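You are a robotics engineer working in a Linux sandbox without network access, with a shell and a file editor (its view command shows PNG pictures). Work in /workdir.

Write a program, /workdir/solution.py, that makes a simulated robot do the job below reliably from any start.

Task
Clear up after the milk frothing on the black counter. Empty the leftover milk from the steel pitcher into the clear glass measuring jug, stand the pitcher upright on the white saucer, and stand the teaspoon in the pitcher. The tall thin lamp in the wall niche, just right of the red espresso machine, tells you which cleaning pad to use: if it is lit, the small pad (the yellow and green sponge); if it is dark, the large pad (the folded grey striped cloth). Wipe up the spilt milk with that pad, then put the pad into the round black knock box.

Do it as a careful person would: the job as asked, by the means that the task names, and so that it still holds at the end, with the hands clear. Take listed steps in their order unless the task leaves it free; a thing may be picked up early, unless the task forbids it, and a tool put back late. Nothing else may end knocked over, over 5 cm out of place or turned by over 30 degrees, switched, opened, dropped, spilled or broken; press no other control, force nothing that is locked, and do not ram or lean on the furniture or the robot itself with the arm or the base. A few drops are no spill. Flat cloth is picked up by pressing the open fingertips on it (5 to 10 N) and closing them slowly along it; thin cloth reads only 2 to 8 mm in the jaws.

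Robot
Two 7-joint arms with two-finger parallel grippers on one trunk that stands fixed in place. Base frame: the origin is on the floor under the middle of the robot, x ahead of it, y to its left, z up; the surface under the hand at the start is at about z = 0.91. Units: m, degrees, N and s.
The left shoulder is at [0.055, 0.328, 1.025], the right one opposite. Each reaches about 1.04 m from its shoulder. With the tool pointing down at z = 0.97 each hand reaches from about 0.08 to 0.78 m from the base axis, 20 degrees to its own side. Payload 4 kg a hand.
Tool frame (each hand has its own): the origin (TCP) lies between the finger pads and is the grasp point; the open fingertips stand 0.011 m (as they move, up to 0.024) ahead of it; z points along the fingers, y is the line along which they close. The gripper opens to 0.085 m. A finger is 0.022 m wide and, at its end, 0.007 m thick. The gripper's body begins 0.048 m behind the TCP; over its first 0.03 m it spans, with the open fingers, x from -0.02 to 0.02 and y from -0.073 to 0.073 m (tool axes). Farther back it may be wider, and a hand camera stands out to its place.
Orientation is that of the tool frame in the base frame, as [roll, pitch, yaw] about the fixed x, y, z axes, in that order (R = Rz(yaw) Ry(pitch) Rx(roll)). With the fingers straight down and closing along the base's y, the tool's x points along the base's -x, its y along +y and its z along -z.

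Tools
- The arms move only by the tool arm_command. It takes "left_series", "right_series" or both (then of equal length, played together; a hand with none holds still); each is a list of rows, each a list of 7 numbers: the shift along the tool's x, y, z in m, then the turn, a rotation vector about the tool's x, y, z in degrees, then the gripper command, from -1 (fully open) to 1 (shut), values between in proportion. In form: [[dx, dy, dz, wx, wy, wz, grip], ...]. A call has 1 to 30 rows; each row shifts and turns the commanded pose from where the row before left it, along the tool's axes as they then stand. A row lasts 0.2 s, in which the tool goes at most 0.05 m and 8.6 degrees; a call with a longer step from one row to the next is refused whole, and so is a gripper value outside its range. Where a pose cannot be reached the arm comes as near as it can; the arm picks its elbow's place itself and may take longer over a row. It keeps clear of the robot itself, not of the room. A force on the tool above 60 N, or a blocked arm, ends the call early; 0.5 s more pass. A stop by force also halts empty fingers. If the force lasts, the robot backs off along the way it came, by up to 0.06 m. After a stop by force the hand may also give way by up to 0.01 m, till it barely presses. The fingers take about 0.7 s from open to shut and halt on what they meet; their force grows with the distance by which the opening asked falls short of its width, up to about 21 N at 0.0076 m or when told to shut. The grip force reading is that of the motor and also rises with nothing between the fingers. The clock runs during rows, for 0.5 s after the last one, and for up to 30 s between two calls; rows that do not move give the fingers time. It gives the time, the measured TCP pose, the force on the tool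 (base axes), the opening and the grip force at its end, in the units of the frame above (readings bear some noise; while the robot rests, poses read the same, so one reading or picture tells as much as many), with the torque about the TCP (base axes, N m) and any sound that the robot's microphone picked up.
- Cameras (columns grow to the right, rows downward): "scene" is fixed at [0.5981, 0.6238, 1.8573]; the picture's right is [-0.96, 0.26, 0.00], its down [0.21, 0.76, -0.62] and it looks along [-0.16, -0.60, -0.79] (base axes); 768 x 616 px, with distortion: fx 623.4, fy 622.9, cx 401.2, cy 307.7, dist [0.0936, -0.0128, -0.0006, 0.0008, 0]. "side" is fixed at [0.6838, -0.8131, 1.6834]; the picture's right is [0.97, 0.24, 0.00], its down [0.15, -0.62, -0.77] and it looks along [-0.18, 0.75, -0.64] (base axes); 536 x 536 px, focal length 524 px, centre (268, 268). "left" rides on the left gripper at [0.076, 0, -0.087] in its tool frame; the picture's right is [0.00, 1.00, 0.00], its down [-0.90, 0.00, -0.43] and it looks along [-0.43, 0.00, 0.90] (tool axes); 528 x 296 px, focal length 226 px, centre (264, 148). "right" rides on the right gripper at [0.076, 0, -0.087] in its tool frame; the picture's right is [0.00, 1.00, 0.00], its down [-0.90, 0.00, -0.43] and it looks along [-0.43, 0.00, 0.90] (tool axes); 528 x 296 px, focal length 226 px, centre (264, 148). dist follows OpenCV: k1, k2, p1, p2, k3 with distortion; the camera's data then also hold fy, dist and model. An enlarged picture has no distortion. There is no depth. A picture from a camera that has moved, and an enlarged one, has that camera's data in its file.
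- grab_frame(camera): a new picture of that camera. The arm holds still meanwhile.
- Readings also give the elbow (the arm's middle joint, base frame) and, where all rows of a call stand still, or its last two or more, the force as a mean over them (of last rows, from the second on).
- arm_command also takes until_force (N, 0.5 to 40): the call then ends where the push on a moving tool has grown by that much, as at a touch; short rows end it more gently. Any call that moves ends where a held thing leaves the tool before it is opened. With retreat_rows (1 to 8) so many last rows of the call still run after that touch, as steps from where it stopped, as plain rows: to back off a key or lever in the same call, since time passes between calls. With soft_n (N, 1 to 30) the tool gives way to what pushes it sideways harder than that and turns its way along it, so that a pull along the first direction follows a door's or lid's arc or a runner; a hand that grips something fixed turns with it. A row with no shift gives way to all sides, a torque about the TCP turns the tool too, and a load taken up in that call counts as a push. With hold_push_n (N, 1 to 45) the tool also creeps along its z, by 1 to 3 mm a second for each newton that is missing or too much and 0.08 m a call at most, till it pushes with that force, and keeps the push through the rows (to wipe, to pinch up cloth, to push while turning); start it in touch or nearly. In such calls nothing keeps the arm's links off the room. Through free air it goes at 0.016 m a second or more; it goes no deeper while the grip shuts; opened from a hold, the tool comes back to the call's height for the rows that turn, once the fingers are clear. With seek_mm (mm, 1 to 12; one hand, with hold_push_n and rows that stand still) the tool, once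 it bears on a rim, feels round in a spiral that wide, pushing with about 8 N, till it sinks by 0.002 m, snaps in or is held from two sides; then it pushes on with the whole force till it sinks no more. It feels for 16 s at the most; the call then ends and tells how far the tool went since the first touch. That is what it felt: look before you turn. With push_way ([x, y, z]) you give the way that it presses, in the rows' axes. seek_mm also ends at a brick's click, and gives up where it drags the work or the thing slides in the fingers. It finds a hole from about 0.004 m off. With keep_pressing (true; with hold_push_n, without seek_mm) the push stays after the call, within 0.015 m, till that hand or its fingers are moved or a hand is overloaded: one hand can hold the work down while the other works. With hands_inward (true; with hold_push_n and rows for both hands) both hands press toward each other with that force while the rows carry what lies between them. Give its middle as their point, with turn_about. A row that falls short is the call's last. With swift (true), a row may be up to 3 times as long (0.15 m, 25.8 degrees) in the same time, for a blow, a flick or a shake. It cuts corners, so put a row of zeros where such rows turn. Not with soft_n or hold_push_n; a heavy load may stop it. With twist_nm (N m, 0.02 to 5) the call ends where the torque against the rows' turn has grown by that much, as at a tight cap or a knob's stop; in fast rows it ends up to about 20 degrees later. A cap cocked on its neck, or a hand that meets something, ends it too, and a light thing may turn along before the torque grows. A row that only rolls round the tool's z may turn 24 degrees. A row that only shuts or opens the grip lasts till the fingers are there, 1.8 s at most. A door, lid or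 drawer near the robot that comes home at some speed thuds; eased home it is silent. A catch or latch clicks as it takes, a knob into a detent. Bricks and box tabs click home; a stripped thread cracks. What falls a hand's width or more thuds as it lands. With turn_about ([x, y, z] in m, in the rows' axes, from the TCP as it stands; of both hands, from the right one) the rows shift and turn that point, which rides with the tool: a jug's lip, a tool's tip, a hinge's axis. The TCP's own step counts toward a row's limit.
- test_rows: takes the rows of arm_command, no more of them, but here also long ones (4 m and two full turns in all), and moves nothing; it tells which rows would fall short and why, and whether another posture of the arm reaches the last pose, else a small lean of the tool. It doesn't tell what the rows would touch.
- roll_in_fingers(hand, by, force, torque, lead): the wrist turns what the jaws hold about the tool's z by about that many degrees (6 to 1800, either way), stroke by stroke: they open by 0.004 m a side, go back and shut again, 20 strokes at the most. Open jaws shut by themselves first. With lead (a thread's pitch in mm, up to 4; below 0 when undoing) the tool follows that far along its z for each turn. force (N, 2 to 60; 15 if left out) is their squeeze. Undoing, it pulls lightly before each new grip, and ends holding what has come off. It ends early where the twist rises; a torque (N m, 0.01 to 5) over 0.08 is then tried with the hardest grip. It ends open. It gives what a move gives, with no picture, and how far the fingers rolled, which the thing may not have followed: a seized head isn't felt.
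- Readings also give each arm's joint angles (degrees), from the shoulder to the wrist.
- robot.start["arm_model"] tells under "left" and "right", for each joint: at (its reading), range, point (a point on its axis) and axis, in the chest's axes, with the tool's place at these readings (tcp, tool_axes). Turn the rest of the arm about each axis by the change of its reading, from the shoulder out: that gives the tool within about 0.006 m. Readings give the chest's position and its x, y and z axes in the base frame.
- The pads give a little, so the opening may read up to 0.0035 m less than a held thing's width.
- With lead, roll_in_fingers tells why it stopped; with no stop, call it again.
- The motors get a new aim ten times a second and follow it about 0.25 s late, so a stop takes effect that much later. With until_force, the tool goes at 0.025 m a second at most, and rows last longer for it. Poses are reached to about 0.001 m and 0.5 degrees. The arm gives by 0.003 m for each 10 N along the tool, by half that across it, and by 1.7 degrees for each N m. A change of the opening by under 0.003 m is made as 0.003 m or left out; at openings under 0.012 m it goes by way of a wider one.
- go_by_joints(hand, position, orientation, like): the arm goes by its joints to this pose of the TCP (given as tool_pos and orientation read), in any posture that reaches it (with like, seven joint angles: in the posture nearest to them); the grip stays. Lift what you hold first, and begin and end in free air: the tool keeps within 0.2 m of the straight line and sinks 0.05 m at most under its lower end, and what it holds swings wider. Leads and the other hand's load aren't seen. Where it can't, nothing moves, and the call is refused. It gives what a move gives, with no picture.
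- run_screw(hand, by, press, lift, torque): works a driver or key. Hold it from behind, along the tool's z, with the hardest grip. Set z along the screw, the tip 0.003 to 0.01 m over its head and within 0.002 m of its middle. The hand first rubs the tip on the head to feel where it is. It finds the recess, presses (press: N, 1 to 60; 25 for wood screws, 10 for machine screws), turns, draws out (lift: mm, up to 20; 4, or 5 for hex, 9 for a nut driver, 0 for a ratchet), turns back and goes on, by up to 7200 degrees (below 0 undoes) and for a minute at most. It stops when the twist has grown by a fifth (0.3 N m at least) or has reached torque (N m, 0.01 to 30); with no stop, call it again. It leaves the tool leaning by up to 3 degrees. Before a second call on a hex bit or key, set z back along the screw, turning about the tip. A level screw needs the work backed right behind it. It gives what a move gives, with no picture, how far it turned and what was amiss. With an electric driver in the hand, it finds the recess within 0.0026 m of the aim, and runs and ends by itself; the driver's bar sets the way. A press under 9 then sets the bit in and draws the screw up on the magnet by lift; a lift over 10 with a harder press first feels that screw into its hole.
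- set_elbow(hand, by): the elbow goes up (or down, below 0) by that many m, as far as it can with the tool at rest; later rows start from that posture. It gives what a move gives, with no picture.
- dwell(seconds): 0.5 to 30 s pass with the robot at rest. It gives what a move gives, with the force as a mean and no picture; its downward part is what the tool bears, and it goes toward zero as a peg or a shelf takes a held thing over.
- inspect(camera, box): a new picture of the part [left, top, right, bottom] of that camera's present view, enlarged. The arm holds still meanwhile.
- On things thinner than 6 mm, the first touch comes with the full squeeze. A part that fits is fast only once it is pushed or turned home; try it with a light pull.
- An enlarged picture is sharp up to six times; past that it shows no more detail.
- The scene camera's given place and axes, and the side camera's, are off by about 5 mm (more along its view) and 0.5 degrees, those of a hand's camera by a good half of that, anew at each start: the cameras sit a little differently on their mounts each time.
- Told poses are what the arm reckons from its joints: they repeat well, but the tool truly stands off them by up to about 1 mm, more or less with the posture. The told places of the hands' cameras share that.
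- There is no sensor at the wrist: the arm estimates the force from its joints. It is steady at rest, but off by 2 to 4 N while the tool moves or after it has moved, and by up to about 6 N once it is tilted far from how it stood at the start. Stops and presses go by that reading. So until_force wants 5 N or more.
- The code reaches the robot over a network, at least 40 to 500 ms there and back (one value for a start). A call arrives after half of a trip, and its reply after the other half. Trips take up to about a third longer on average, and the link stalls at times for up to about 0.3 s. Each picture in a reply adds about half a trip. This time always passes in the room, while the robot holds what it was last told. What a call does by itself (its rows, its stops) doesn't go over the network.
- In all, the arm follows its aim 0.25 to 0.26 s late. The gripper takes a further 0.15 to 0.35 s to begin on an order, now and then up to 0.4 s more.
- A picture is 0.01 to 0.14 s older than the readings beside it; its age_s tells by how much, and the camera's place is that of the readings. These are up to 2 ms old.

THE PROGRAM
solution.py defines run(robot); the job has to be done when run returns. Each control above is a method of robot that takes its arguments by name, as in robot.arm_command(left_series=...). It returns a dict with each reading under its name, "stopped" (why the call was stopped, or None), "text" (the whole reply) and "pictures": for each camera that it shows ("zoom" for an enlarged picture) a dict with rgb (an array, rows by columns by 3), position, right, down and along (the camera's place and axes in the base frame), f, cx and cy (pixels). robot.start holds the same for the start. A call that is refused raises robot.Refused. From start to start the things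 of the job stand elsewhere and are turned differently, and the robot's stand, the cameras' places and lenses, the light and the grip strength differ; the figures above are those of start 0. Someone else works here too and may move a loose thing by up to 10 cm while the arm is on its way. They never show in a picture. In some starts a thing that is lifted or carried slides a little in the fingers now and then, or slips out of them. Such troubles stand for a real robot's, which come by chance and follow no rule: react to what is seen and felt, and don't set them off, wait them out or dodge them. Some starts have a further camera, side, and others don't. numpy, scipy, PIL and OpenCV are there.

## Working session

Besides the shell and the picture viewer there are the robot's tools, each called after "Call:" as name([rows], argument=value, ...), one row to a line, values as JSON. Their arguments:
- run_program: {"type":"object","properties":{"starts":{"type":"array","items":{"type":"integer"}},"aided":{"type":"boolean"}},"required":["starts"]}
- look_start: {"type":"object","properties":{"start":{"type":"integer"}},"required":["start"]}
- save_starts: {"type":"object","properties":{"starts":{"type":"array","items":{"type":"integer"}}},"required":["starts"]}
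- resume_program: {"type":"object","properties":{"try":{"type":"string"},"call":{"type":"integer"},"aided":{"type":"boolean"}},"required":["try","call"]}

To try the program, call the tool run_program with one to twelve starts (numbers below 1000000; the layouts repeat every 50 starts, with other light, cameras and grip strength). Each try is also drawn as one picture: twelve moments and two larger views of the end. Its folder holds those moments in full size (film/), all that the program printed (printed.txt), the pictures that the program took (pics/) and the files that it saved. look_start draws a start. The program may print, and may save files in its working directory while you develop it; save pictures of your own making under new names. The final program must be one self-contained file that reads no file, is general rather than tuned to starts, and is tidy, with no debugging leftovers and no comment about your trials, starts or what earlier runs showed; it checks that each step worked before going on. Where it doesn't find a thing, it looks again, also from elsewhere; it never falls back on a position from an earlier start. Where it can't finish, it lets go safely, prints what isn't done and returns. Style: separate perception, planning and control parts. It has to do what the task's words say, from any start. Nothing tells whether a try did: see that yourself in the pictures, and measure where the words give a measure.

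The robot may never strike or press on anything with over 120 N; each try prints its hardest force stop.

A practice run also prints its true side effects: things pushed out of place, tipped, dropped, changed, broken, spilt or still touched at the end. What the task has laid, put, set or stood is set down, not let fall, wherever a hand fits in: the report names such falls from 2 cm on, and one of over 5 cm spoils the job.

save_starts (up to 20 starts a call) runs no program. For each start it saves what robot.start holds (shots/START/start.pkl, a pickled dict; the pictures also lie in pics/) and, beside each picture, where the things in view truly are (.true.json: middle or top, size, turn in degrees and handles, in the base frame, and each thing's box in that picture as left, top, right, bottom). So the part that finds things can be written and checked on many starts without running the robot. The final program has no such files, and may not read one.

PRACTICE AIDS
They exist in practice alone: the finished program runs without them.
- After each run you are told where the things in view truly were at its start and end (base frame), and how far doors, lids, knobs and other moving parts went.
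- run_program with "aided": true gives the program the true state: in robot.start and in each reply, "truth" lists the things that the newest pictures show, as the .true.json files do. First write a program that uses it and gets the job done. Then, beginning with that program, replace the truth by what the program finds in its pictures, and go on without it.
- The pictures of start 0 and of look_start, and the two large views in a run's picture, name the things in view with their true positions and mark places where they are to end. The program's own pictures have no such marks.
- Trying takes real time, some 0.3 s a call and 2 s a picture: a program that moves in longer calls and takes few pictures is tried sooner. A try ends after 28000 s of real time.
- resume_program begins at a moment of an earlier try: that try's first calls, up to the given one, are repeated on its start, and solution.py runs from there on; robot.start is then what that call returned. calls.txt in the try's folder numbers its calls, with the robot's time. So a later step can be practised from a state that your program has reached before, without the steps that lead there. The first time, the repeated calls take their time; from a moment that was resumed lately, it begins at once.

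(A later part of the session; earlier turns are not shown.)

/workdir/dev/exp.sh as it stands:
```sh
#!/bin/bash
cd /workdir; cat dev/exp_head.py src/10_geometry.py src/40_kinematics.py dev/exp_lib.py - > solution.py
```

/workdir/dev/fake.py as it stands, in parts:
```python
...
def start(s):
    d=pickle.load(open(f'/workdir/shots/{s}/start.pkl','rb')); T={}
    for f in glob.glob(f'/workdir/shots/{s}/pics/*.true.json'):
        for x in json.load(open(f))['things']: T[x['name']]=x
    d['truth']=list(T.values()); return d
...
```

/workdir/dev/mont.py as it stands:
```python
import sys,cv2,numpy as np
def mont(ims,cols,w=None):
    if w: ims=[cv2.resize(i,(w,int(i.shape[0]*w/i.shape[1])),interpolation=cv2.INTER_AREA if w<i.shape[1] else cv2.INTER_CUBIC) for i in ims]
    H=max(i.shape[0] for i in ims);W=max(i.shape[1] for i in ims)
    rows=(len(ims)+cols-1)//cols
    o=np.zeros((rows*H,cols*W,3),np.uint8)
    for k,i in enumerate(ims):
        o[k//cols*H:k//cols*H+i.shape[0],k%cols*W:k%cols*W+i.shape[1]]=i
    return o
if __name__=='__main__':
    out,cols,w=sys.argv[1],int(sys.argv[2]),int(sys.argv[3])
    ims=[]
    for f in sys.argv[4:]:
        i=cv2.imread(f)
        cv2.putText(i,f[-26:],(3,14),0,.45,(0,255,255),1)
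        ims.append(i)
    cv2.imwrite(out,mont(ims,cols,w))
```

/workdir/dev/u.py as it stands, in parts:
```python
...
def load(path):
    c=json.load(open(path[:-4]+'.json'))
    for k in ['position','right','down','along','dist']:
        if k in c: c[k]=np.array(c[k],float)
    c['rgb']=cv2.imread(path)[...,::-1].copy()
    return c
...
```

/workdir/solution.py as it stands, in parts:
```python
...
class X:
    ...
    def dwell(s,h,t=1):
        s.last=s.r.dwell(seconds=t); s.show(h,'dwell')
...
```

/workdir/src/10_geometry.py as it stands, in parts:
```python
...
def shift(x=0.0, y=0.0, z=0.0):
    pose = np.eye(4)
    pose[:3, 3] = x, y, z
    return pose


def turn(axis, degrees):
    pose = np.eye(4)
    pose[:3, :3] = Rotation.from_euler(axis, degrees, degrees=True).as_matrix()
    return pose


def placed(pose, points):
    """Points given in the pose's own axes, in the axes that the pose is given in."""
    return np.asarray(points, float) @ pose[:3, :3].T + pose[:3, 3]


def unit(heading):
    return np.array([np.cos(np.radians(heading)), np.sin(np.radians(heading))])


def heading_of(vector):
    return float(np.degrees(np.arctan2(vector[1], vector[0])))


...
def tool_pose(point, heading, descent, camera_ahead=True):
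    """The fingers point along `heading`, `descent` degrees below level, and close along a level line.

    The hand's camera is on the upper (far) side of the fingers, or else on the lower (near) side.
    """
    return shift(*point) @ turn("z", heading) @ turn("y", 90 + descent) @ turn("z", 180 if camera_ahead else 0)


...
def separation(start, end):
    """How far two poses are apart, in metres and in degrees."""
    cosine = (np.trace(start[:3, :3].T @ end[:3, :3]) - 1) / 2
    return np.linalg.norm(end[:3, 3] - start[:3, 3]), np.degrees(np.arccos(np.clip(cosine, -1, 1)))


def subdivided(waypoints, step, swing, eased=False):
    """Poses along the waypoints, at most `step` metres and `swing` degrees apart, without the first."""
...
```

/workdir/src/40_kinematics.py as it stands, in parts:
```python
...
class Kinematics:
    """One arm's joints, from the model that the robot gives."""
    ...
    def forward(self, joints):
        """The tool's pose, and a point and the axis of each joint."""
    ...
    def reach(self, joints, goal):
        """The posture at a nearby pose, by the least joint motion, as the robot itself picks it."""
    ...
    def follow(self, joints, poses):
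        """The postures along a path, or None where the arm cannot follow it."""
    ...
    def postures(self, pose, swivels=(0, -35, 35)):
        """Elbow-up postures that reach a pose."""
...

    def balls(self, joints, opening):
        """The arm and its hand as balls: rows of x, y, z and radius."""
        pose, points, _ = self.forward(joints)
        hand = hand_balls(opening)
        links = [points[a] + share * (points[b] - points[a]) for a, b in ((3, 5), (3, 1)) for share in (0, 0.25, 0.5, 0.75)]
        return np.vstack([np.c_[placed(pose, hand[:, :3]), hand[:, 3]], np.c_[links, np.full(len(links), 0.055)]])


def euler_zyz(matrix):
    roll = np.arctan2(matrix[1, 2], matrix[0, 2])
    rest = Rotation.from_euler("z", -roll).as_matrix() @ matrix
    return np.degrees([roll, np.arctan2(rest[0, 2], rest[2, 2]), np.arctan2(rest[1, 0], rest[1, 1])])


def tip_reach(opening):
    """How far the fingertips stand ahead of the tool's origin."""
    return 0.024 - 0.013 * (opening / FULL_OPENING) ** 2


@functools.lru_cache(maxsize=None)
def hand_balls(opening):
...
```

View /workdir/dev/m.png

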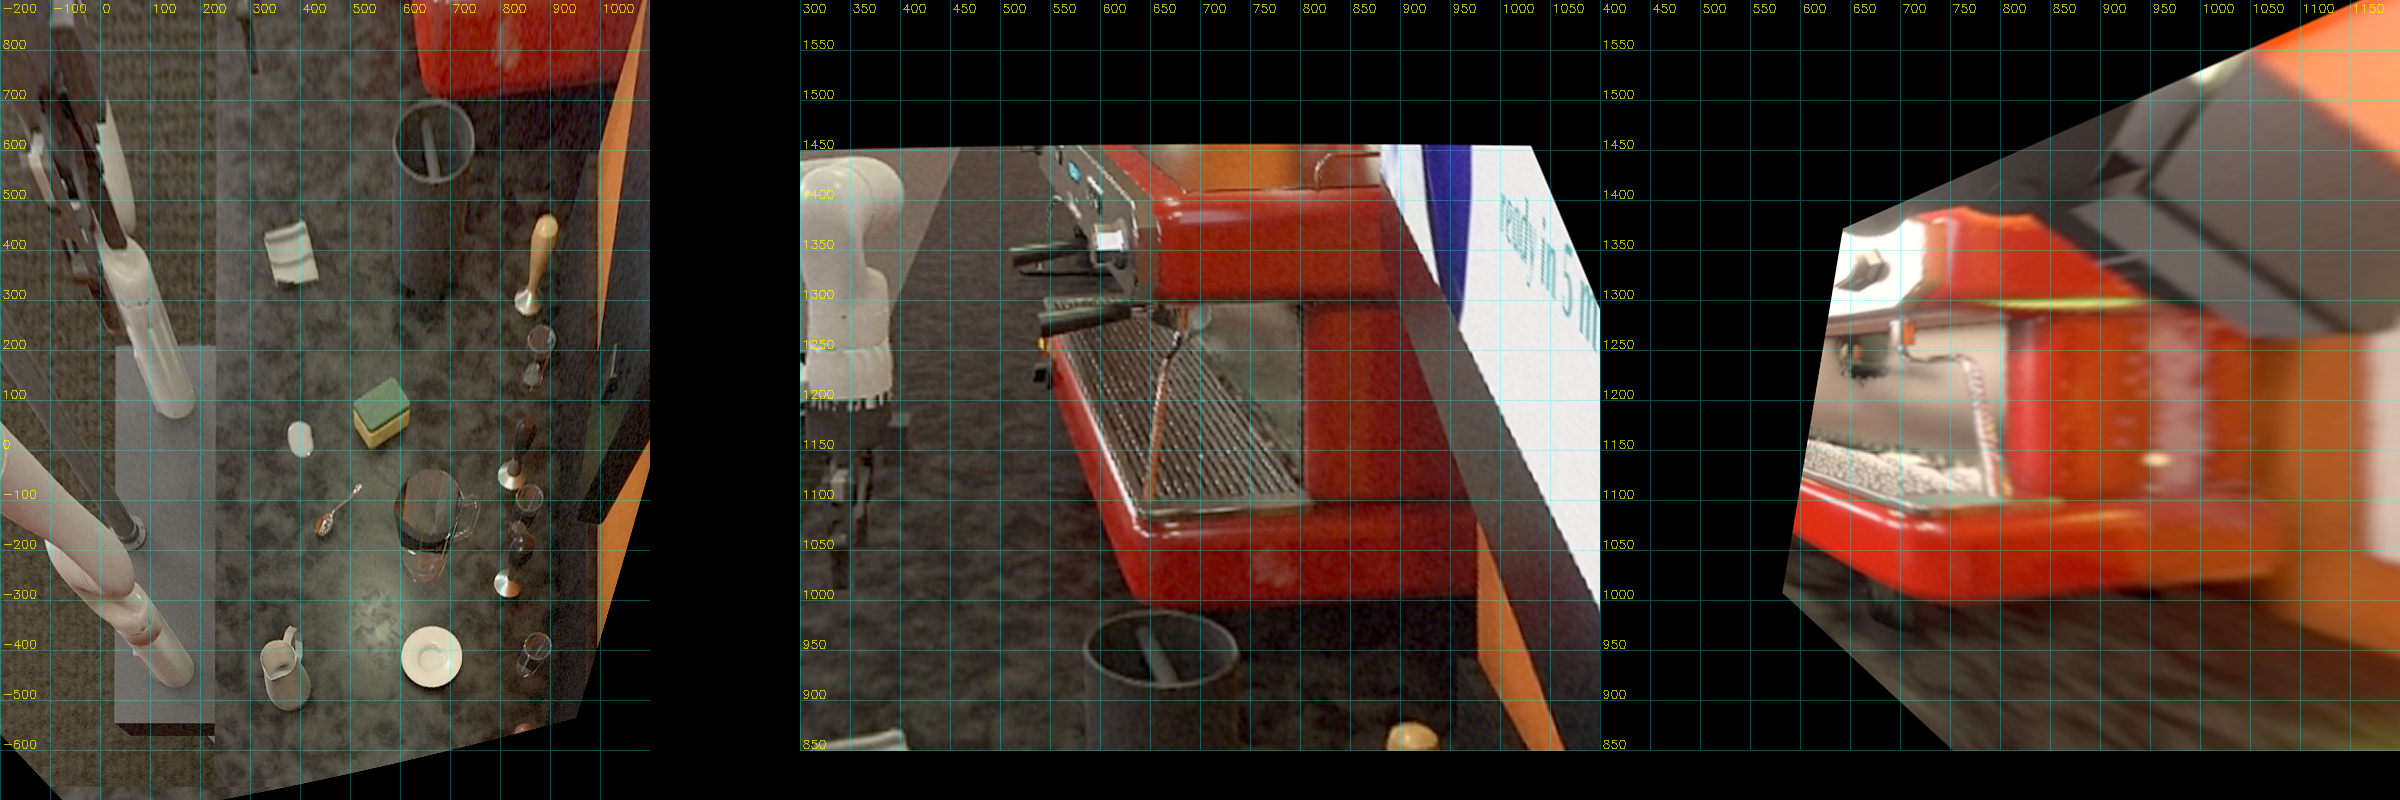

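```bash
cd /workdir
python3 - <<'E'
s=open('src/40_kinematics.py').read()
a=s.index('    def balls(self, joints, opening):'); b=s.index('def euler_zyz')
s=s[:a]+'''    def swivelled(self, joints, degrees):
        """The postures by which the elbow swings aside while the tool stays, or None where it cannot."""
        pose, track, way = self.forward(joints)[0], [], None
        for _ in range(round(abs(degrees) / 5)):
            _, points, axes = self.forward(joints)
            free = np.linalg.svd(np.vstack([np.cross(axes, pose[:3, 3] - points).T, axes.T]))[2][-1]
            way = free * np.sign(free[2] * degrees if way is None else free @ way)
            joints = self.reach(joints + way / np.abs(way).max() * np.radians(5), pose)
            if joints is None or self.margin(joints) < JOINT_MARGIN:
                return None
            track.append(joints)
        return track

    def link_balls(self, joints):
        """The upper arm and the forearm as balls (rows of x, y, z and radius), with room to spare."""
        points = self.forward(joints)[1]
        shares = np.array([0.0, 0.25, 0.5, 0.75])[:, None]
        centres = np.vstack([points[3] + shares * (points[5] - points[3]), points[3] + shares[1:3] * (points[1] - points[3])])
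        return np.c_[centres, [0.075, 0.07, 0.06, 0.055, 0.065, 0.065]]


'''+s[b:]
a=s.index('@functools.lru_cache'); 
s=s[:a]+'''def hand_shape(opening):
    """The hand as balls in the tool's axes; the four of the fingertips come first."""
    half, tip = opening / 2, tip_reach(opening)
    pairs = [(0.0, half + 0.003, tip - 0.009, 0.009), (0.0, half + 0.005, tip - 0.027, 0.012),
             (0.0, half + 0.014, tip - 0.051, 0.019), (0.0, 0.044 + 0.3 * half, -0.078, 0.020),
             (0.0, 0.018, -0.075, 0.023), (0.055, 0.026, -0.152, 0.026)]
    middle = [(0.078, 0.0, -0.100, 0.026), (-0.038, 0.0, -0.103, 0.024), (0.0, 0.0, -0.309, 0.055)]
    middle += [(0.0, 0.0, back, 0.041) for back in (-0.125, -0.165, -0.205, -0.25)]
    return np.array([(x, side * y, z, radius) for x, y, z, radius in pairs for side in (1, -1)] + middle)


def shape_at(pose, shape):
    return np.c_[placed(pose, shape[:, :3]), shape[:, 3]]


@dataclass
class Space:
    """What stands on and about the counter: upright cylinders (x, y, radius, top), boxes and balls."""
    cylinders: list
    boxes: list
    balls: np.ndarray

    def clearance(self, balls):
        centres = balls[:, None, :3]
        x, y, radius, top = np.array(self.cylinders).T
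        beyond = np.stack([np.hypot(centres[..., 0] - x, centres[..., 1] - y) - radius, centres[..., 2] - top], -1)
        low, high = np.array(self.boxes).transpose(1, 0, 2)
        gaps = [signed_distance(beyond), signed_distance(np.maximum(low - centres, centres - high)),
                np.linalg.norm(centres - self.balls[:, :3], axis=-1) - self.balls[:, 3]]
        return float((np.hstack(gaps) - balls[:, 3:]).min())

    def hand_clearance(self, poses, shape):
        """The least gap round a hand on its way; only its fingertips and its load may meet the counter."""
        balls = np.array([shape_at(pose, shape) for pose in poses])
        body = balls[:, 4:len(hand_shape(0))]
        return min(self.clearance(balls.reshape(-1, 4)), (body[..., 2] - body[..., 3]).min() - TOP)

    def link_clearance(self, kinematics, track):
        balls = np.vstack([kinematics.link_balls(joints) for joints in track])
        return min(self.clearance(balls), (balls[:, 2] - balls[:, 3]).min() - TOP)


def signed_distance(beyond):
    return np.linalg.norm(np.maximum(beyond, 0), axis=-1) + np.minimum(beyond.max(-1), 0)


'''
open('src/40_kinematics.py','w').write(s)
E
cat > src/45_planner.py <<'E'
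@dataclass
class Option:
    """One way to do a step: the tool's path, how little it is liked, and what the step needs to know of it."""
    path: list
    cost: float = 0.0
    detail: object = None


@dataclass
class Plan:
    """An option that the arm can follow: `lead` brings it to the path's first pose, `end` is its last posture."""
    option: Option
    cost: float
    lead: list
    end: np.ndarray


class Planner:
    """Chooses among options by playing them through with one arm, its hand in a given shape."""

    def __init__(self, kinematics, shape, space, open_space=None):
        self.kinematics, self.shape = kinematics, shape
        self.space = space
        self.open_space = open_space or space

    def ranked(self, options):
        """The options in which the hand is clear, with their poses and costs, the best first."""
        ranked = []
        for option in options:
            poses = option.path[:1] + (subdivided(option.path, 0.025, 7) if len(option.path) > 1 else [])
            wrists = np.array([placed(pose, self.kinematics.wrist) for pose in poses])
            spans = np.linalg.norm(wrists - self.kinematics.shoulder, axis=1)
            if WRIST_SPAN[0] < spans.min() and spans.max() < WRIST_SPAN[1]:
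                gap = self.space.hand_clearance(poses, self.shape)
                if gap > 0.001:
                    ranked.append((option.cost + 2 * shortfall(gap, 0.015), option, poses))
        return sorted(ranked, key=lambda entry: entry[0])

    def strain(self, track, space):
        """How near the joints come to their ends and the links to the room; infinite where they touch it."""
        if track is None:
            return np.inf
        gap = space.link_clearance(self.kinematics, track[::2] + track[-1:])
        margin = min(self.kinematics.margin(joints) for joints in track)
        return shortfall(gap, 0.12) + shortfall(margin, 25) if gap > 0.01 else np.inf

    def free_plans(self, joints, options):
        """Plans whose lead is a move by the joints, in about the order of their worth."""
        pending = []
        ranked = self.ranked(options)
        for index, (cost, option, poses) in enumerate(ranked):
            for posture in self.kinematics.postures(poses[0]):
                track = self.kinematics.follow(posture, poses)
                travel = 0.04 * np.abs(posture - joints).sum() + 0.15 * abs(posture[2]) + 0.1 * abs(posture[4])
                total = cost + travel + self.strain(track, self.space)
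                if np.isfinite(total):
                    pending.append(Plan(option, total, [posture], track[-1]))
            pending.sort(key=lambda plan: plan.cost)
            bound = ranked[index + 1][0] + GOOD_ENOUGH if index + 1 < len(ranked) else np.inf
            while pending and pending[0].cost <= bound:
                plan = pending.pop(0)
                route = self.route(joints, plan.lead[0])
                if route:
                    yield replace(plan, lead=[("joints", route)])

    def free_plan(self, joints, options):
        return next(self.free_plans(joints, options), None)

    def level_plan(self, joints, options):
        """The best plan whose lead keeps the load upright: a straight move, with the elbow set before and after."""
        best, here = None, self.kinematics.forward(joints)[0]
        befores = self.elbow_settings(joints)
        for cost, option, poses in self.ranked(options):
            if best and best.cost <= cost + GOOD_ENOUGH:
                break
            crossing = subdivided([here, poses[0]], 0.03, 7)
            if self.open_space.hand_clearance(crossing, self.shape) < 0.005:
                continue
            for before_cost, before in befores:
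                track = self.kinematics.follow((before or [joints])[-1], crossing)
                lead_cost = before_cost + 0.5 * self.strain(track, self.open_space)
                if not np.isfinite(lead_cost):
                    continue
                for after_cost, after in self.elbow_settings(track[-1]):
                    work = self.kinematics.follow((after or track)[-1], poses)
                    total = cost + lead_cost + after_cost + self.strain(work, self.space)
                    if total < (best.cost if best else np.inf):
                        lead = [("joints", before[::-4][::-1]), ("poses", poses[:1]), ("joints", after[::-4][::-1])]
                        best = Plan(option, total, lead, work[-1])
                break
        return best

    def elbow_settings(self, joints):
        """Ways to swing the elbow with the tool at rest, each with its cost; staying comes first."""
        settings = [(0.0, [])]
        for degrees in (20, -20, 40, -40, 60, -60):
            track = self.kinematics.swivelled(joints, degrees)
            if np.isfinite(self.strain(track, self.open_space)):
                settings.append((0.05 + 0.001 * abs(degrees), track))
        return settings

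    def route(self, start, goal):
        """Postures to pass on the way from one to another, or None."""
        def gap(track):
            poses = [self.kinematics.forward(joints)[0] for joints in track]
            lowest = min((balls[:, 2] - balls[:, 3]).min() for balls in (shape_at(pose, self.shape) for pose in poses))
            return min(self.open_space.hand_clearance(poses, self.shape), lowest - TOP,
                       self.open_space.link_clearance(self.kinematics, track))

        def clear(a, b):
            return gap(list(np.linspace(a, b, 2 + int(np.abs(b - a).max() / 0.09)))) >= wanted

        wanted = min(0.035, max(0.002, 0.8 * gap([start, goal])))
        if clear(start, goal):
            return self.hops(start, goal)
        random = np.random.default_rng(0)
        limits = self.kinematics.limits + np.radians([15, -15])
        for attempt in range(150):
            spread = np.array([0.4, 0.3, 0.3, 0.4, 0.5, 0.5, 0.5]) * (0.4 + attempt / 75)
            via = start + random.uniform(0.2, 0.8) * (goal - start) + spread * random.normal(size=7)
            via = np.clip(via - [0, 0.25, 0, 0, 0, 0, 0], limits[:, 0], limits[:, 1])
            if gap([via]) > 0.06 and clear(start, via) and clear(via, goal):
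                return self.hops(start, via) + self.hops(via, goal)
        return None

    def hops(self, start, goal):
        """Cuts a move by the joints into parts in which the tool keeps near the straight line."""
        places = np.array([self.kinematics.forward(joints)[0][:3, 3] for joints in np.linspace(start, goal, 9)])
        strays = np.linalg.norm(places - np.linspace(places[0], places[-1], 9), axis=1).max()
        if strays < 0.12 and places[:, 2].min() > min(places[0, 2], places[-1, 2]) - 0.025:
            return [goal]
        middle = (start + goal) / 2
        return self.hops(start, middle) + self.hops(middle, goal)


def shortfall(value, wanted):
    return max(0.0, 1 - value / wanted) ** 2


E
cat > src/60_control.py <<'E'
# ---------------------------------------------------------------- control

class Trouble(Exception):
    """A step did not go as planned."""


class Link:
    """The robot and its latest readings."""

    def __init__(self, robot):
        self.robot, self.readings = robot, robot.start

    def call(self, control, **arguments):
        try:
            reply = getattr(self.robot, control)(**arguments)
        except self.robot.Refused as refusal:
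            raise Trouble(f"{control} was refused: {refusal}") from None
        if "time" in reply:
            self.readings = reply
        return reply


class Arm:
    """Moves one arm and its gripper."""

    def __init__(self, link, side):
        self.link, self.side = link, side
        self.kinematics = Kinematics(link.robot.start, side)
        self.grip = -1.0

    def reading(self, name):
        return np.array(self.link.readings[f"{self.side}_{name}"])

    @property
    def pose(self):
        pose = shift(*self.reading("tool_pos"))
        pose[:3, :3] = Rotation.from_euler("xyz", self.reading("orientation"), degrees=True).as_matrix()
        return pose

    @property
    def joints(self):
        return np.radians(self.reading("joint angles"))

    @property
    def opening(self):
        return float(self.reading("opening"))

    def send(self, rows, **options):
        """Plays rows, as many calls as they take; gives the reason if they were stopped."""
        calls = -(-len(rows) // MAX_ROWS)
        for part in np.array_split(np.array(rows, float), calls):
            stopped = self.link.call("arm_command", **{f"{self.side}_series": part.tolist()}, **options)["stopped"]
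            if stopped:
                return stopped
        return None

    def rows(self, waypoints, pace):
        poses = [self.pose] + subdivided([self.pose] + list(waypoints), *pace, eased=True)
        steps = [np.linalg.inv(a) @ b for a, b in zip(poses, poses[1:])]
        return [[*step[:3, 3], *Rotation.from_matrix(step[:3, :3]).as_rotvec(degrees=True), self.grip] for step in steps]

    def move(self, waypoints, pace=BRISK):
        """Takes the tool through the waypoints and checks that it has arrived."""
        stopped = self.send(self.rows(waypoints, pace))
        way, angle = separation(self.pose, waypoints[-1])
        if stopped or way > 0.012 or angle > 4:
            raise Trouble(stopped or f"the {self.side} hand fell short")

    def feel(self, goal, force=6.0, pace=CREEP):
        """Goes toward a pose until the hand meets something; tells whether it did."""
        return self.send(self.rows([goal], pace), until_force=force) is not None

    def slide(self, waypoints, force, pace=GENTLE):
        """Goes along the waypoints while bearing down on the counter."""
        down = self.pose[:3, :3].T @ [0, 0, -1]
        stopped = self.send(self.rows(waypoints, pace), hold_push_n=force, push_way=down.tolist())
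        if stopped:
            raise Trouble(stopped)

    def set_opening(self, opening, rows=1, **options):
        """Drives the fingers to an opening, over so many rows."""
        goal = float(np.clip(1 - 2 * opening / FULL_OPENING, -1, 1))
        steps = list(np.linspace(self.grip, goal, rows + 1)[1:]) + [goal, goal]
        self.grip = goal
        self.send([[0, 0, 0, 0, 0, 0, grip] for grip in steps], **options)

    def take_posture(self, joints):
        pose = self.kinematics.forward(joints)[0]
        angles = Rotation.from_matrix(pose[:3, :3]).as_euler("xyz", degrees=True)
        reply = self.link.call("go_by_joints", hand=self.side, position=pose[:3, 3].tolist(),
                               orientation=angles.tolist(), like=np.degrees(joints).tolist())
        if reply["stopped"] or np.abs(self.joints - joints).max() > np.radians(20):
            raise Trouble(reply["stopped"] or f"the {self.side} arm took another posture")

    def lead_in(self, plan, pace=BRISK):
        """Brings the arm to the first pose of a plan."""
        for kind, stops in plan.lead:
            if kind == "poses":
                self.move(stops, pace)
            else:
                for joints in stops:
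                    if np.abs(joints - self.joints).max() > 0.02:
                        self.take_posture(joints)


E
cat > dev/exp_head.py <<'E'
import functools, itertools, pickle
from dataclasses import dataclass, field, replace
import cv2, numpy as np
from scipy.spatial.transform import Rotation
from scipy import ndimage, optimize
JOINT_MARGIN=5; FULL_OPENING=.085; TOP=.91; WRIST_SPAN=(.26,.728); GOOD_ENOUGH=.6; MAX_ROWS=30
BRISK=(.045,8); GENTLE=(.02,4); CREEP=(.004,2)
E
cat > dev/exp_lib.py <<'E'
np.set_printoptions(precision=4,suppress=True,linewidth=160)
def truth(d,name):
    return [x for x in d['truth'] if x['name']==name][0]
class X:
    def __init__(s,robot):
        s.r=robot; s.link=Link(robot); s.arms={h:Arm(s.link,h) for h in('left','right')}; s.cams=robot.start['pictures']; s.T={x['name']:x for x in robot.start['truth']}
        for a in s.arms.values():
            if a.opening<.08: a.grip=1
    def space(s,h,without=()):
        cyl=[(-.07,0,.05,2.)]
        for n,r in [('milk pitcher',.06),('measuring jug',.077),('saucer',.06),('knock box',.07)]:
            if n not in without and n in s.T: cyl.append((*s.T[n]['centre'][:2],r,s.T[n]['foot_top_z'][1]))
        o=s.arms['left' if h=='right' else 'right']
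        return Space(cyl,[((.6,.56,0),(2,2,1.45)),((.88,-2,0),(2,2,1.01)),((.7,-2,1.36),(2,2,3))],np.vstack([o.kinematics.link_balls(o.joints),shape_at(o.pose,hand_shape(.085))+[0,0,0,.03]]))
    def plan(s,h,opts,without=(),opening=.085):
        a=s.arms[h]; p=Planner(a.kinematics,hand_shape(opening),s.space(h,without),s.space(h)).free_plan(a.joints,opts)
        print('plan',p.cost,p.option.detail,[np.degrees(q).round() for q in p.lead[0][1]]); a.lead_in(p); return p.option
    def park(s,h):
        y=1 if h=='left' else -1
        s.plan(h,[Option([tool_pose((.36,.42*y,1.22),15*y,65)])])
    def show(s,h,tag=''):
        L=s.link.readings; print(tag,'t',L['time'],h,L[h+'_tool_pos'],'F',L[h+'_force'],'open',L[h+'_opening'],L[h+'_grasp_force'],L['stopped'] or '',[(k,v) for k,v in L.items() if not k.startswith(('left','right','chest','time','text','truth','pict','stopped'))] or '')
    def zoom(s,name,P,rad,c=None):
        c=c or (s.cams[name] if name in('scene','side') else s.r.grab_frame(camera=name)['pictures'][name])
        d=np.array(P)-c['position']; z=d@c['along']; u=c['cx']+c['f']*(d@c['right'])/z; v=c['cy']+c['f']*(d@c['down'])/z
        h=c['f']*rad/z; H,W=c['rgb'].shape[:2]; w=h*W/H
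        u=np.clip(u,w,W-w); v=np.clip(v,h,H-h)
        return s.r.inspect(camera=name,box=[float(u-w),float(v-h),float(u+w),float(v+h)])
E
sed -i 's#src/40_kinematics.py#src/40_kinematics.py src/45_planner.py src/60_control.py#' dev/exp.sh
python3 - <<'E'
import sys; sys.path.insert(0,'/workdir/dev')
from u import *
c=load('/workdir/shots/0/pics/000_scene.png')
for px in [(378,412)]:
    x=cv2.undistortPoints(np.array([[px]],'f4'),np.array([[c['f'],0,c['cx']],[0,c['fy'],c['cy']],[0,0,1]]),c['dist'])[0,0]
    r=c['along']+x[0]*c['right']+x[1]*c['down']; print(c['position']+r*(.91-c['position'][2])/r[2])
for px in [(622,347)]:
    x=cv2.undistortPoints(np.array([[px]],'f4'),np.array([[c['f'],0,c['cx']],[0,c['fy'],c['cy']],[0,0,1]]),c['dist'])[0,0]
    r=c['along']+x[0]*c['right']+x[1]*c['down']; print(c['position']+r*(0-c['position'][1])/r[1])
for px in [(757,40)]:
    x=cv2.undistortPoints(np.array([[px]],'f4'),np.array([[c['f'],0,c['cx']],[0,c['fy'],c['cy']],[0,0,1]]),c['dist'])[0,0]
    r=c['along']+x[0]*c['right']+x[1]*c['down']; print(c['position']+r*(0-c['position'][1])/r[1])
E
cat > dev/e2.py <<'E'
def run(robot):
    b=X(robot); h='left'; a=b.arms[h]
    b.park('left'); b.park('right')
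    t=b.T['sponge']; C=np.array(t['corners']); hd=heading_of(C[1]-C[0]); c=np.array(t['centre']); spill=np.array([.473,.128,TOP])
    opts=[]
    for d in (hd,hd+180):
        G=tool_pose((*(c[:2]-.035*unit(d)),.934),d,30)
        opts.append(Option([shift(0,0,.15)@G@shift(0,0,-.03),shift(0,0,.03)@G@shift(0,0,-.03),G,shift(0,0,.05)@G],detail=d))
    o=b.plan(h,opts); G=o.path[2]
    a.move(o.path[1:3],GENTLE); b.show(h); a.set_opening(0); b.show(h,'shut')
    a.move(o.path[3:],GENTLE); b.show(h); print(truth(robot.grab_frame(camera=h),'sponge'))
    b.zoom('side',c+[0,0,.05],.1)
    W=shift(*(spill[:2]-c[:2]+.015*unit(o.detail)))@G
    a.move([shift(0,0,.05)@W,shift(0,0,.012)@W],GENTLE); b.show(h)
    print(a.feel(shift(0,0,-.01)@W)); b.show(h,'touch')
    T=a.pose
    a.slide([shift(.04,0)@T,shift(-.04,0)@T,T],6); b.show(h,'slid'); print(b.link.readings['text'][-400:]); print(truth(b.link.readings,'sponge'))
    b.zoom('side',spill,.1)
    a.move([shift(0,0,.2)@a.pose]); b.zoom('scene',spill,.1); b.zoom('side',spill,.1)
    r=robot.grab_frame(camera=h); print(truth(r,'sponge'))
E
dev/exp.sh < dev/e2.py; python3 dev/fake.py 0 2>&1 | cut -c1-250 | head -8
```

```text
[0.50080533 0.11461204 0.91      ]
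[-0.06674361  0.          0.72915598]
[-0.03359048  0.          1.42293244]
plan 0.25616579940399 None [array([-18., -17.,   0.,  94.,  -1.,  79.,   3.])]
plan 0.20475415073317849 None [array([-18., -17.,   0.,  94.,  -1.,  79.,   3.])]
plan 0.5029467129124778 287.6222972286683 [array([-40.,   9.,   0., 118., -53.,  88., 132.])]
 t 0.0 left [0.3933, 0.2514, 0.934] F [0.0, 0.0, 0.0] open 0.0853 0.1  [('arm_model', {'left': {'at': [-109.54, -21.7, -76.54, 89.86, -21.24, 94.97, -147.94], 'range': [[-175.0, 175.0], [-126.0, 126.0], [-175.0, 175.0], [2.0, 145.0], [-175.0, 175.0],
shut t 0.0 left [0.3933, 0.2514, 0.934] F [0.0, 0.0, 0.0] open 0.0853 0.1  [('arm_model', {'left': {'at': [-109.54, -21.7, -76.54, 89.86, -21.24, 94.97, -147.94], 'range': [[-175.0, 175.0], [-126.0, 126.0], [-175.0, 175.0], [2.0, 145.0], [-175.0, 175
 t 0.0 left [0.3934, 0.2513, 0.9839] F [0.0, 0.0, 0.0] open 0.0853 0.1  [('arm_model', {'left': {'at': [-109.54, -21.7, -76.54, 89.86, -21.24, 94.97, -147.94], 'range': [[-175.0, 175.0], [-126.0, 126.0], [-175.0, 175.0], [2.0, 145.0], [-175.0, 175.0]
{'name': 'sponge', 'centre': [0.404, 0.218, 0.926], 'corners': [[0.446, 0.185, 0.913], [0.419, 0.27, 0.913], [0.362, 0.251, 0.913], [0.389, 0.166, 0.939]], 'top_z': 0.942, 'box': [128, 94, 219, 163]}
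 t 0.0 left [0.4668, 0.1471, 0.946] F [0.0, 0.0, 0.0] open 0.0853 0.1  [('arm_model', {'left': {'at': [-109.54, -21.7, -76.54, 89.86, -21.24, 94.97, -147.94], 'range': [[-175.0, 175.0], [-126.0, 126.0], [-175.0, 175.0], [2.0, 145.0], [-175.0, 175.0],
```

```bash
cd /workdir; sed -i 's/spill=np.array(\[.473,.128,TOP\])/spill=np.array([.501,.115,TOP])/' dev/e2.py; sed -i "s/'pict','stopped'/'pict','stopped','arm_m'/; s/(-.07,0,.05,2.)/(-.05,0,.055,2.)/" dev/exp_lib.py; dev/exp.sh < dev/e2.py
```

```text
(no output)
```

Call:
run_program(starts=[0], aided=true)

```text
start 0: the program ran to its end; ended at 42 s after 16 calls; force stops 0; side effects: sponge is still touched; picture: runs/012_start0/film.png
truly, at the start (base frame, m): milk pitcher middle [0.562, -0.339, 0.958], turned 111.0 degrees; measuring jug middle [0.663, -0.036, 0.966], turned -159.0 degrees; saucer middle [0.719, -0.305, 0.919], turned 79.0 degrees; teaspoon middle [0.394, -0.049, 0.917], turned -13.0 degrees; sponge middle [0.404, 0.218, 0.926]; knock box middle [0.739, 0.255, 0.97], turned 113.0 degrees; bar cloth middle [0.479, 0.481, 0.913], its own corners [[0.427, 0.525, 0.911], [0.425, 0.519, 0.913], [0.426, 0.518, 0.914], [0.429, 0.522, 0.917]], 28% lying open
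truly, at the end (base frame, m): milk pitcher middle [0.562, -0.339, 0.958], turned 111.0 degrees; measuring jug middle [0.663, -0.036, 0.966], turned -159.0 degrees; saucer middle [0.719, -0.305, 0.919], turned 79.0 degrees; teaspoon middle [0.394, -0.049, 0.917], turned -13.0 degrees; sponge middle [0.506, 0.096, 1.118]; knock box middle [0.739, 0.255, 0.97], turned 113.0 degrees; bar cloth middle [0.479, 0.481, 0.913], its own corners [[0.427, 0.525, 0.911], [0.425, 0.519, 0.913], [0.426, 0.518, 0.914], [0.429, 0.522, 0.917]], 28% lying open
plan 0.25616579940399 None [array([-18., -17.,   0.,  94.,  -1.,  79.,   3.])]
plan 0.2046843375630987 None [array([-18., -17.,   0.,  94.,  -1.,  79.,   3.])]
plan 0.5023882075518397 287.6222972286683 [array([-40.,   9.,   0., 118., -53.,  88., 132.])]
 t 26.6 left [0.3936, 0.2507, 0.9345] F [-0.6, 2.4, 0.7] open 0.0853 0.0  
shut t 30.4 left [0.3935, 0.2511, 0.9361] F [-1.1, 4.3, 7.0] open 0.0223 19.2  
 t 32.0 left [0.3937, 0.2508, 0.9821] F [-0.5, 3.1, 1.0] open 0.0217 16.9  
{'name': 'sponge', 'centre': [0.406, 0.213, 0.965], 'corners': [[0.449, 0.182, 0.952], [0.408, 0.261, 0.951], [0.375, 0.25, 0.952], [0.391, 0.161, 0.977]], 'top_z': 0.986}
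 t 35.2 left [0.4946, 0.1339, 0.9467] F [-1.1, 2.5, 1.7] open 0.0217 16.7  
True
touch t 37.0 left [0.4952, 0.134, 0.9396] F [-0.3, 3.0, 4.5] open 0.022 17.8 stopped in row 6 (left hand): the force on the tool changed by as much as was asked; the commanded pose now lies on the row's line, as far along as the tool got 
slid t 39.8 left [0.4931, 0.1333, 0.937] F [-4.3, 2.1, 7.0] open 0.0223 18.8  
-14.9]
right_force: [-1.8, -0.6, -1.1]
right_wrist_torque: [0.19, -0.54, 0.07]
right_opening: 0.0853
right_grasp_force: 0.1
right_joint angles: [-16.4, -17.0, 1.0, 93.4, -0.7, 78.7, 2.5]
right_elbow: [-0.0589, -0.3009, 1.4269]
left joints allow a turn about the tool's z of: [20.0, -320.0]
chest position: [-0.0001, -0.0, 1.0248]
chest axes: [[1.0, 0.0, 0.0001], [0.0, 1.0, 0.0], [-0.0001, 0.0, 1.0]]
{'name': 'sponge', 'centre': [0.504, 0.094, 0.926], 'corners': [[0.546, 0.06, 0.939], [0.508, 0.141, 0.913], [0.474, 0.13, 0.915], [0.486, 0.043, 0.915]], 'top_z': 0.943}
{'name': 'sponge', 'centre': [0.506, 0.096, 1.118], 'corners': [[0.55, 0.065, 1.106], [0.51, 0.144, 1.104], [0.476, 0.133, 1.105], [0.492, 0.044, 1.13]], 'top_z': 1.139}
```

```bash
cd /workdir; python3 dev/mont.py dev/m.png 3 500 $(ls runs/012_start0/pics/*zoom.png) $(ls runs/012_start0/pics/*left.png | tail -2)
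```

```text
(no output)
```

View /workdir/dev/m.png

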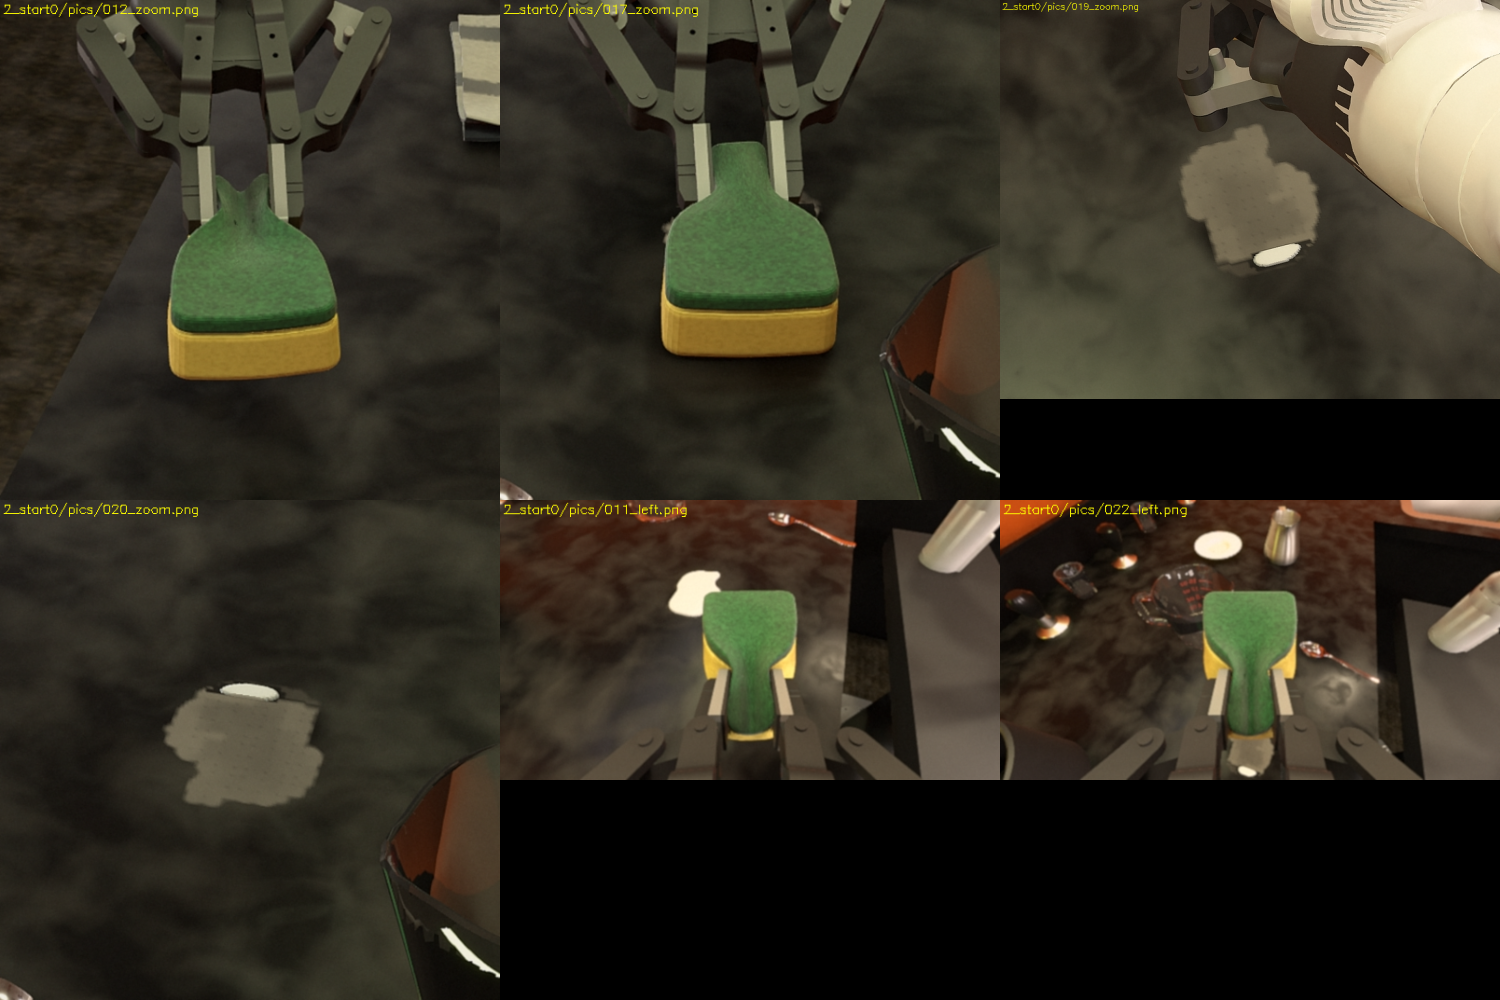

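```bash
cd /workdir; cat runs/012_start0/calls.txt | tail -4; cat >> dev/exp_lib.py <<'E'
def resumed(robot,n):
    import json,glob
    d=pickle.load(open(f'/workdir/shots/{n}/start.pkl','rb')); T={}
    for f in glob.glob(f'/workdir/shots/{n}/pics/*.true.json'):
        for x in json.load(open(f))['things']: T[x['name']]=x
    print('resume keys',[k for k in robot.start if not k.startswith(('left','right'))],list(robot.start.get('pictures',{})))
    now=robot.dwell(seconds=.5)
    for x in now.get('truth',[]): T[x['name']]=x
    robot.start={**d,**now,'pictures':d['pictures'],'truth':list(T.values())}
E
cat > dev/e3.py <<'E'
def run(robot):
    resumed(robot,0)
    b=X(robot); h='left'; a=b.arms[h]; spill=np.array([.501,.115,TOP]); d=287.6
    b.zoom('side',spill,.1); robot.dwell(seconds=3); b.zoom('side',spill,.1)
    G=tool_pose((*(spill[:2]-.03*unit(d)),.934),d,30)
    for k in range(2):
        a.move([shift(0,0,.015)@G]); a.feel(shift(0,0,-.01)@G); T=a.pose; b.show(h,'touch')
        u=unit(d); v=unit(d+90)
        way=[shift(*(i*u+j*v))@T for i,j in [(-.035,0),(-.035,.05),(-.035,-.05),(0,-.05),(0,.05),(.025,.05),(.025,-.05),(0,0)]]
        a.slide(way,6,(.025,4)); b.show(h,'slid')
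        a.move([shift(*(-.05*u),.1)@a.pose]); b.zoom('side',spill,.1)
    t=b.T['knock box']; B=np.array(t['centre'][:2]); opts=[]
    for d in (t['yaw'],t['yaw']+180):
      for side in (1,-1):
        G=tool_pose((*(B+side*.036*unit(d)),1.0),d,120)
        opts.append(Option([shift(0,0,.13)@G,shift(0,0,.03)@G],detail=(d,side)))
    o=b.plan(h,opts,['knock box'],.03)
    r=b.zoom('side',[*B,1.05],.12); print(truth(r,'sponge')); robot.grab_frame(camera=h)
    print(a.feel(o.path[1],6,(.01,2))); b.show(h)
    r=b.zoom('side',[*B,1.05],.12); print(truth(r,'sponge'))
    a.set_opening(.07); a.move([shift(0,0,.1)@a.pose],GENTLE); b.show(h)
    r=b.zoom('scene',[*B,1.0],.12); print(truth(r,'sponge'))
E
dev/exp.sh < dev/e3.py; python3 dev/fake.py 0 2>&1 | cut -c1-250 | tail -8
```

```text
13 41.9 s arm_command
14 41.9 s inspect
15 42.1 s inspect
16 42.2 s grab_frame
    stopped = self.link.call("arm_command", **{f"{self.side}_series": part.tolist()}, **options)["stopped"]
              ~~~~~~~~~~~~~~^^^^^^^^^^^^^^^^^^^^^^^^^^^^^^^^^^^^^^^^^^^^^^^^^^^^^^^^^^^^^^^^^^^^
  File "/workdir/solution.py", line 396, in call
    reply = getattr(self.robot, control)(**arguments)
  File "/workdir/dev/fake.py", line 25, in arm_command
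    q=s.k[h].reach(s.q[h],T); assert q is not None and s.k[h].margin(q)>-3,('reach',np.degrees(s.q[h]))
                                     ^^^^^^^^^^^^^^^^^^^^^^^^^^^^^^^^^^^^^
AssertionError: ('reach', array([-143.8917,  -38.1066,  -96.4088,   93.7837,  -52.1488,  111.1926, -176.7685]))
```

Call:
resume_program(try="012_start0", call=13, aided=true)

```text
start 0: the program crashed; ended at 68 s after 14 calls; force stops 0; side effects: sponge is still touched; picture: runs/013_start0/film.png
truly, at the start (base frame, m): milk pitcher middle [0.562, -0.339, 0.958], turned 111.0 degrees; measuring jug middle [0.663, -0.036, 0.966], turned -159.0 degrees; saucer middle [0.719, -0.305, 0.919], turned 79.0 degrees; teaspoon middle [0.394, -0.049, 0.917], turned -13.0 degrees; sponge middle [0.404, 0.218, 0.926]; knock box middle [0.739, 0.255, 0.97], turned 113.0 degrees; bar cloth middle [0.479, 0.481, 0.913], its own corners [[0.427, 0.525, 0.911], [0.425, 0.519, 0.913], [0.426, 0.518, 0.914], [0.429, 0.522, 0.917]], 28% lying open
truly, at the end (base frame, m): milk pitcher middle [0.562, -0.339, 0.958], turned 111.0 degrees; measuring jug middle [0.663, -0.036, 0.966], turned -159.0 degrees; saucer middle [0.719, -0.305, 0.919], turned 79.0 degrees; teaspoon middle [0.394, -0.049, 0.917], turned -13.0 degrees; sponge middle [0.488, 0.151, 1.017]; knock box middle [0.739, 0.255, 0.97], turned 113.0 degrees; bar cloth middle [0.479, 0.481, 0.913], its own corners [[0.427, 0.525, 0.911], [0.425, 0.519, 0.913], [0.426, 0.518, 0.914], [0.429, 0.522, 0.917]], 28% lying open
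resume keys ['stopped', 'text', 'time', 'chest position', 'chest axes', 'truth', 'pictures', 'arm_model'] []
touch t 50.6 left [0.4923, 0.1429, 0.9408] F [-1.4, 1.8, 2.2] open 0.022 17.5 stopped in row 6 (left hand): the force on the tool changed by as much as was asked; the commanded pose now lies on the row's line, as far along as the tool got 
slid t 55.8 left [0.4909, 0.1414, 0.9361] F [-2.9, 1.5, 5.0] open 0.0223 18.2  
touch t 60.7 left [0.4922, 0.1427, 0.9419] F [-1.1, 0.6, 3.1] open 0.022 18.0 stopped in row 6 (left hand): the force on the tool changed by as much as was asked; the commanded pose now lies on the row's line, as far along as the tool got 
slid t 65.9 left [0.4904, 0.141, 0.9361] F [-2.8, -0.1, 5.1] open 0.0223 18.6  
Traceback (most recent call last):
  File "solution.py", line 540, in run
    o=b.plan(h,opts,['knock box'],.03)
  File "solution.py", line 503, in plan
    print('plan',p.cost,p.option.detail,[np.degrees(q).round() for q in p.lead[0][1]]); a.lead_in(p); return p.option
                 ^^^^^^
AttributeError: 'NoneType' object has no attribute 'cost'
```

```bash
cd /workdir
python3 dev/mont.py dev/m.png 4 450 $(ls runs/013_start0/pics/*zoom.png | tail -4)
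```

```text
(no output)
```

View /workdir/dev/m.png

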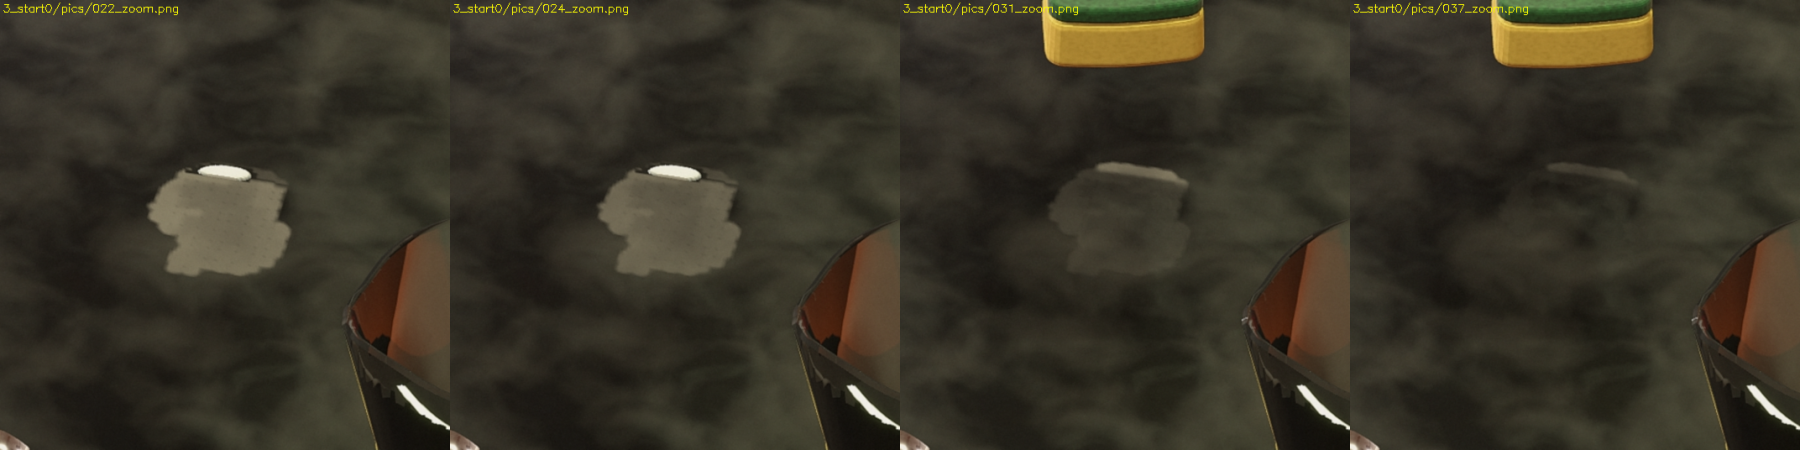

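```bash
cd /workdir; cat > dev/e3.py <<'E'
def run(robot):
    resumed(robot,0)
    b=X(robot); h='left'; a=b.arms[h]
    t=b.T['knock box']; B=np.array(t['centre'][:2]); opts=[]
    grasp=tool_pose((-.035,0,.008),0,30)
    for d in (t['yaw'],t['yaw']+180):
      for side in (1,-1):
       for g in (-30,-15,15,30):
        S=shift(*(B+side*.032*unit(d)),1.03)@turn('z',d)@turn('x',g)@turn('y',90)
        opts.append(Option([S@shift(-.07)@grasp,S@grasp],.01*abs(g),detail=(d,side,g)))
    o=b.plan(h,opts,['knock box'],.03)
    r=b.zoom('side',[*B,1.05],.12); print(truth(r,'sponge')); robot.grab_frame(camera=h)
    print(a.feel(o.path[1],6,(.01,2))); b.show(h)
    r=b.zoom('side',[*B,1.05],.12); print(truth(r,'sponge'))
    a.set_opening(.07); b.show(h); a.move([o.path[0]],GENTLE); b.show(h)
    r=b.zoom('scene',[*B,1.0],.12); print(truth(r,'sponge')); robot.grab_frame(camera=h)
E
dev/exp.sh < dev/e3.py; python3 dev/fake.py 0 2>&1 | cut -c1-250 | head -3
```

```text
resume keys ['stopped', 'text', 'time', 'chest position', 'chest axes', 'pictures', 'arm_model', 'truth'] ['scene', 'right', 'left', 'side']
plan 0.43471684944264466 (113.0, 1, -15) [array([ -59.,    4.,  -38.,   76.,  -24.,   82., -122.]), array([ -8.,  29.,   0.,  61., -27.,  69., -96.])]
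{'name': 'sponge', 'centre': [0.404, 0.218, 0.926], 'corners': [[0.446, 0.185, 0.913], [0.419, 0.27, 0.913], [0.362, 0.251, 0.913], [0.389, 0.166, 0.939]], 'top_z': 0.942, 'box': [128, 94, 219, 163]}
```

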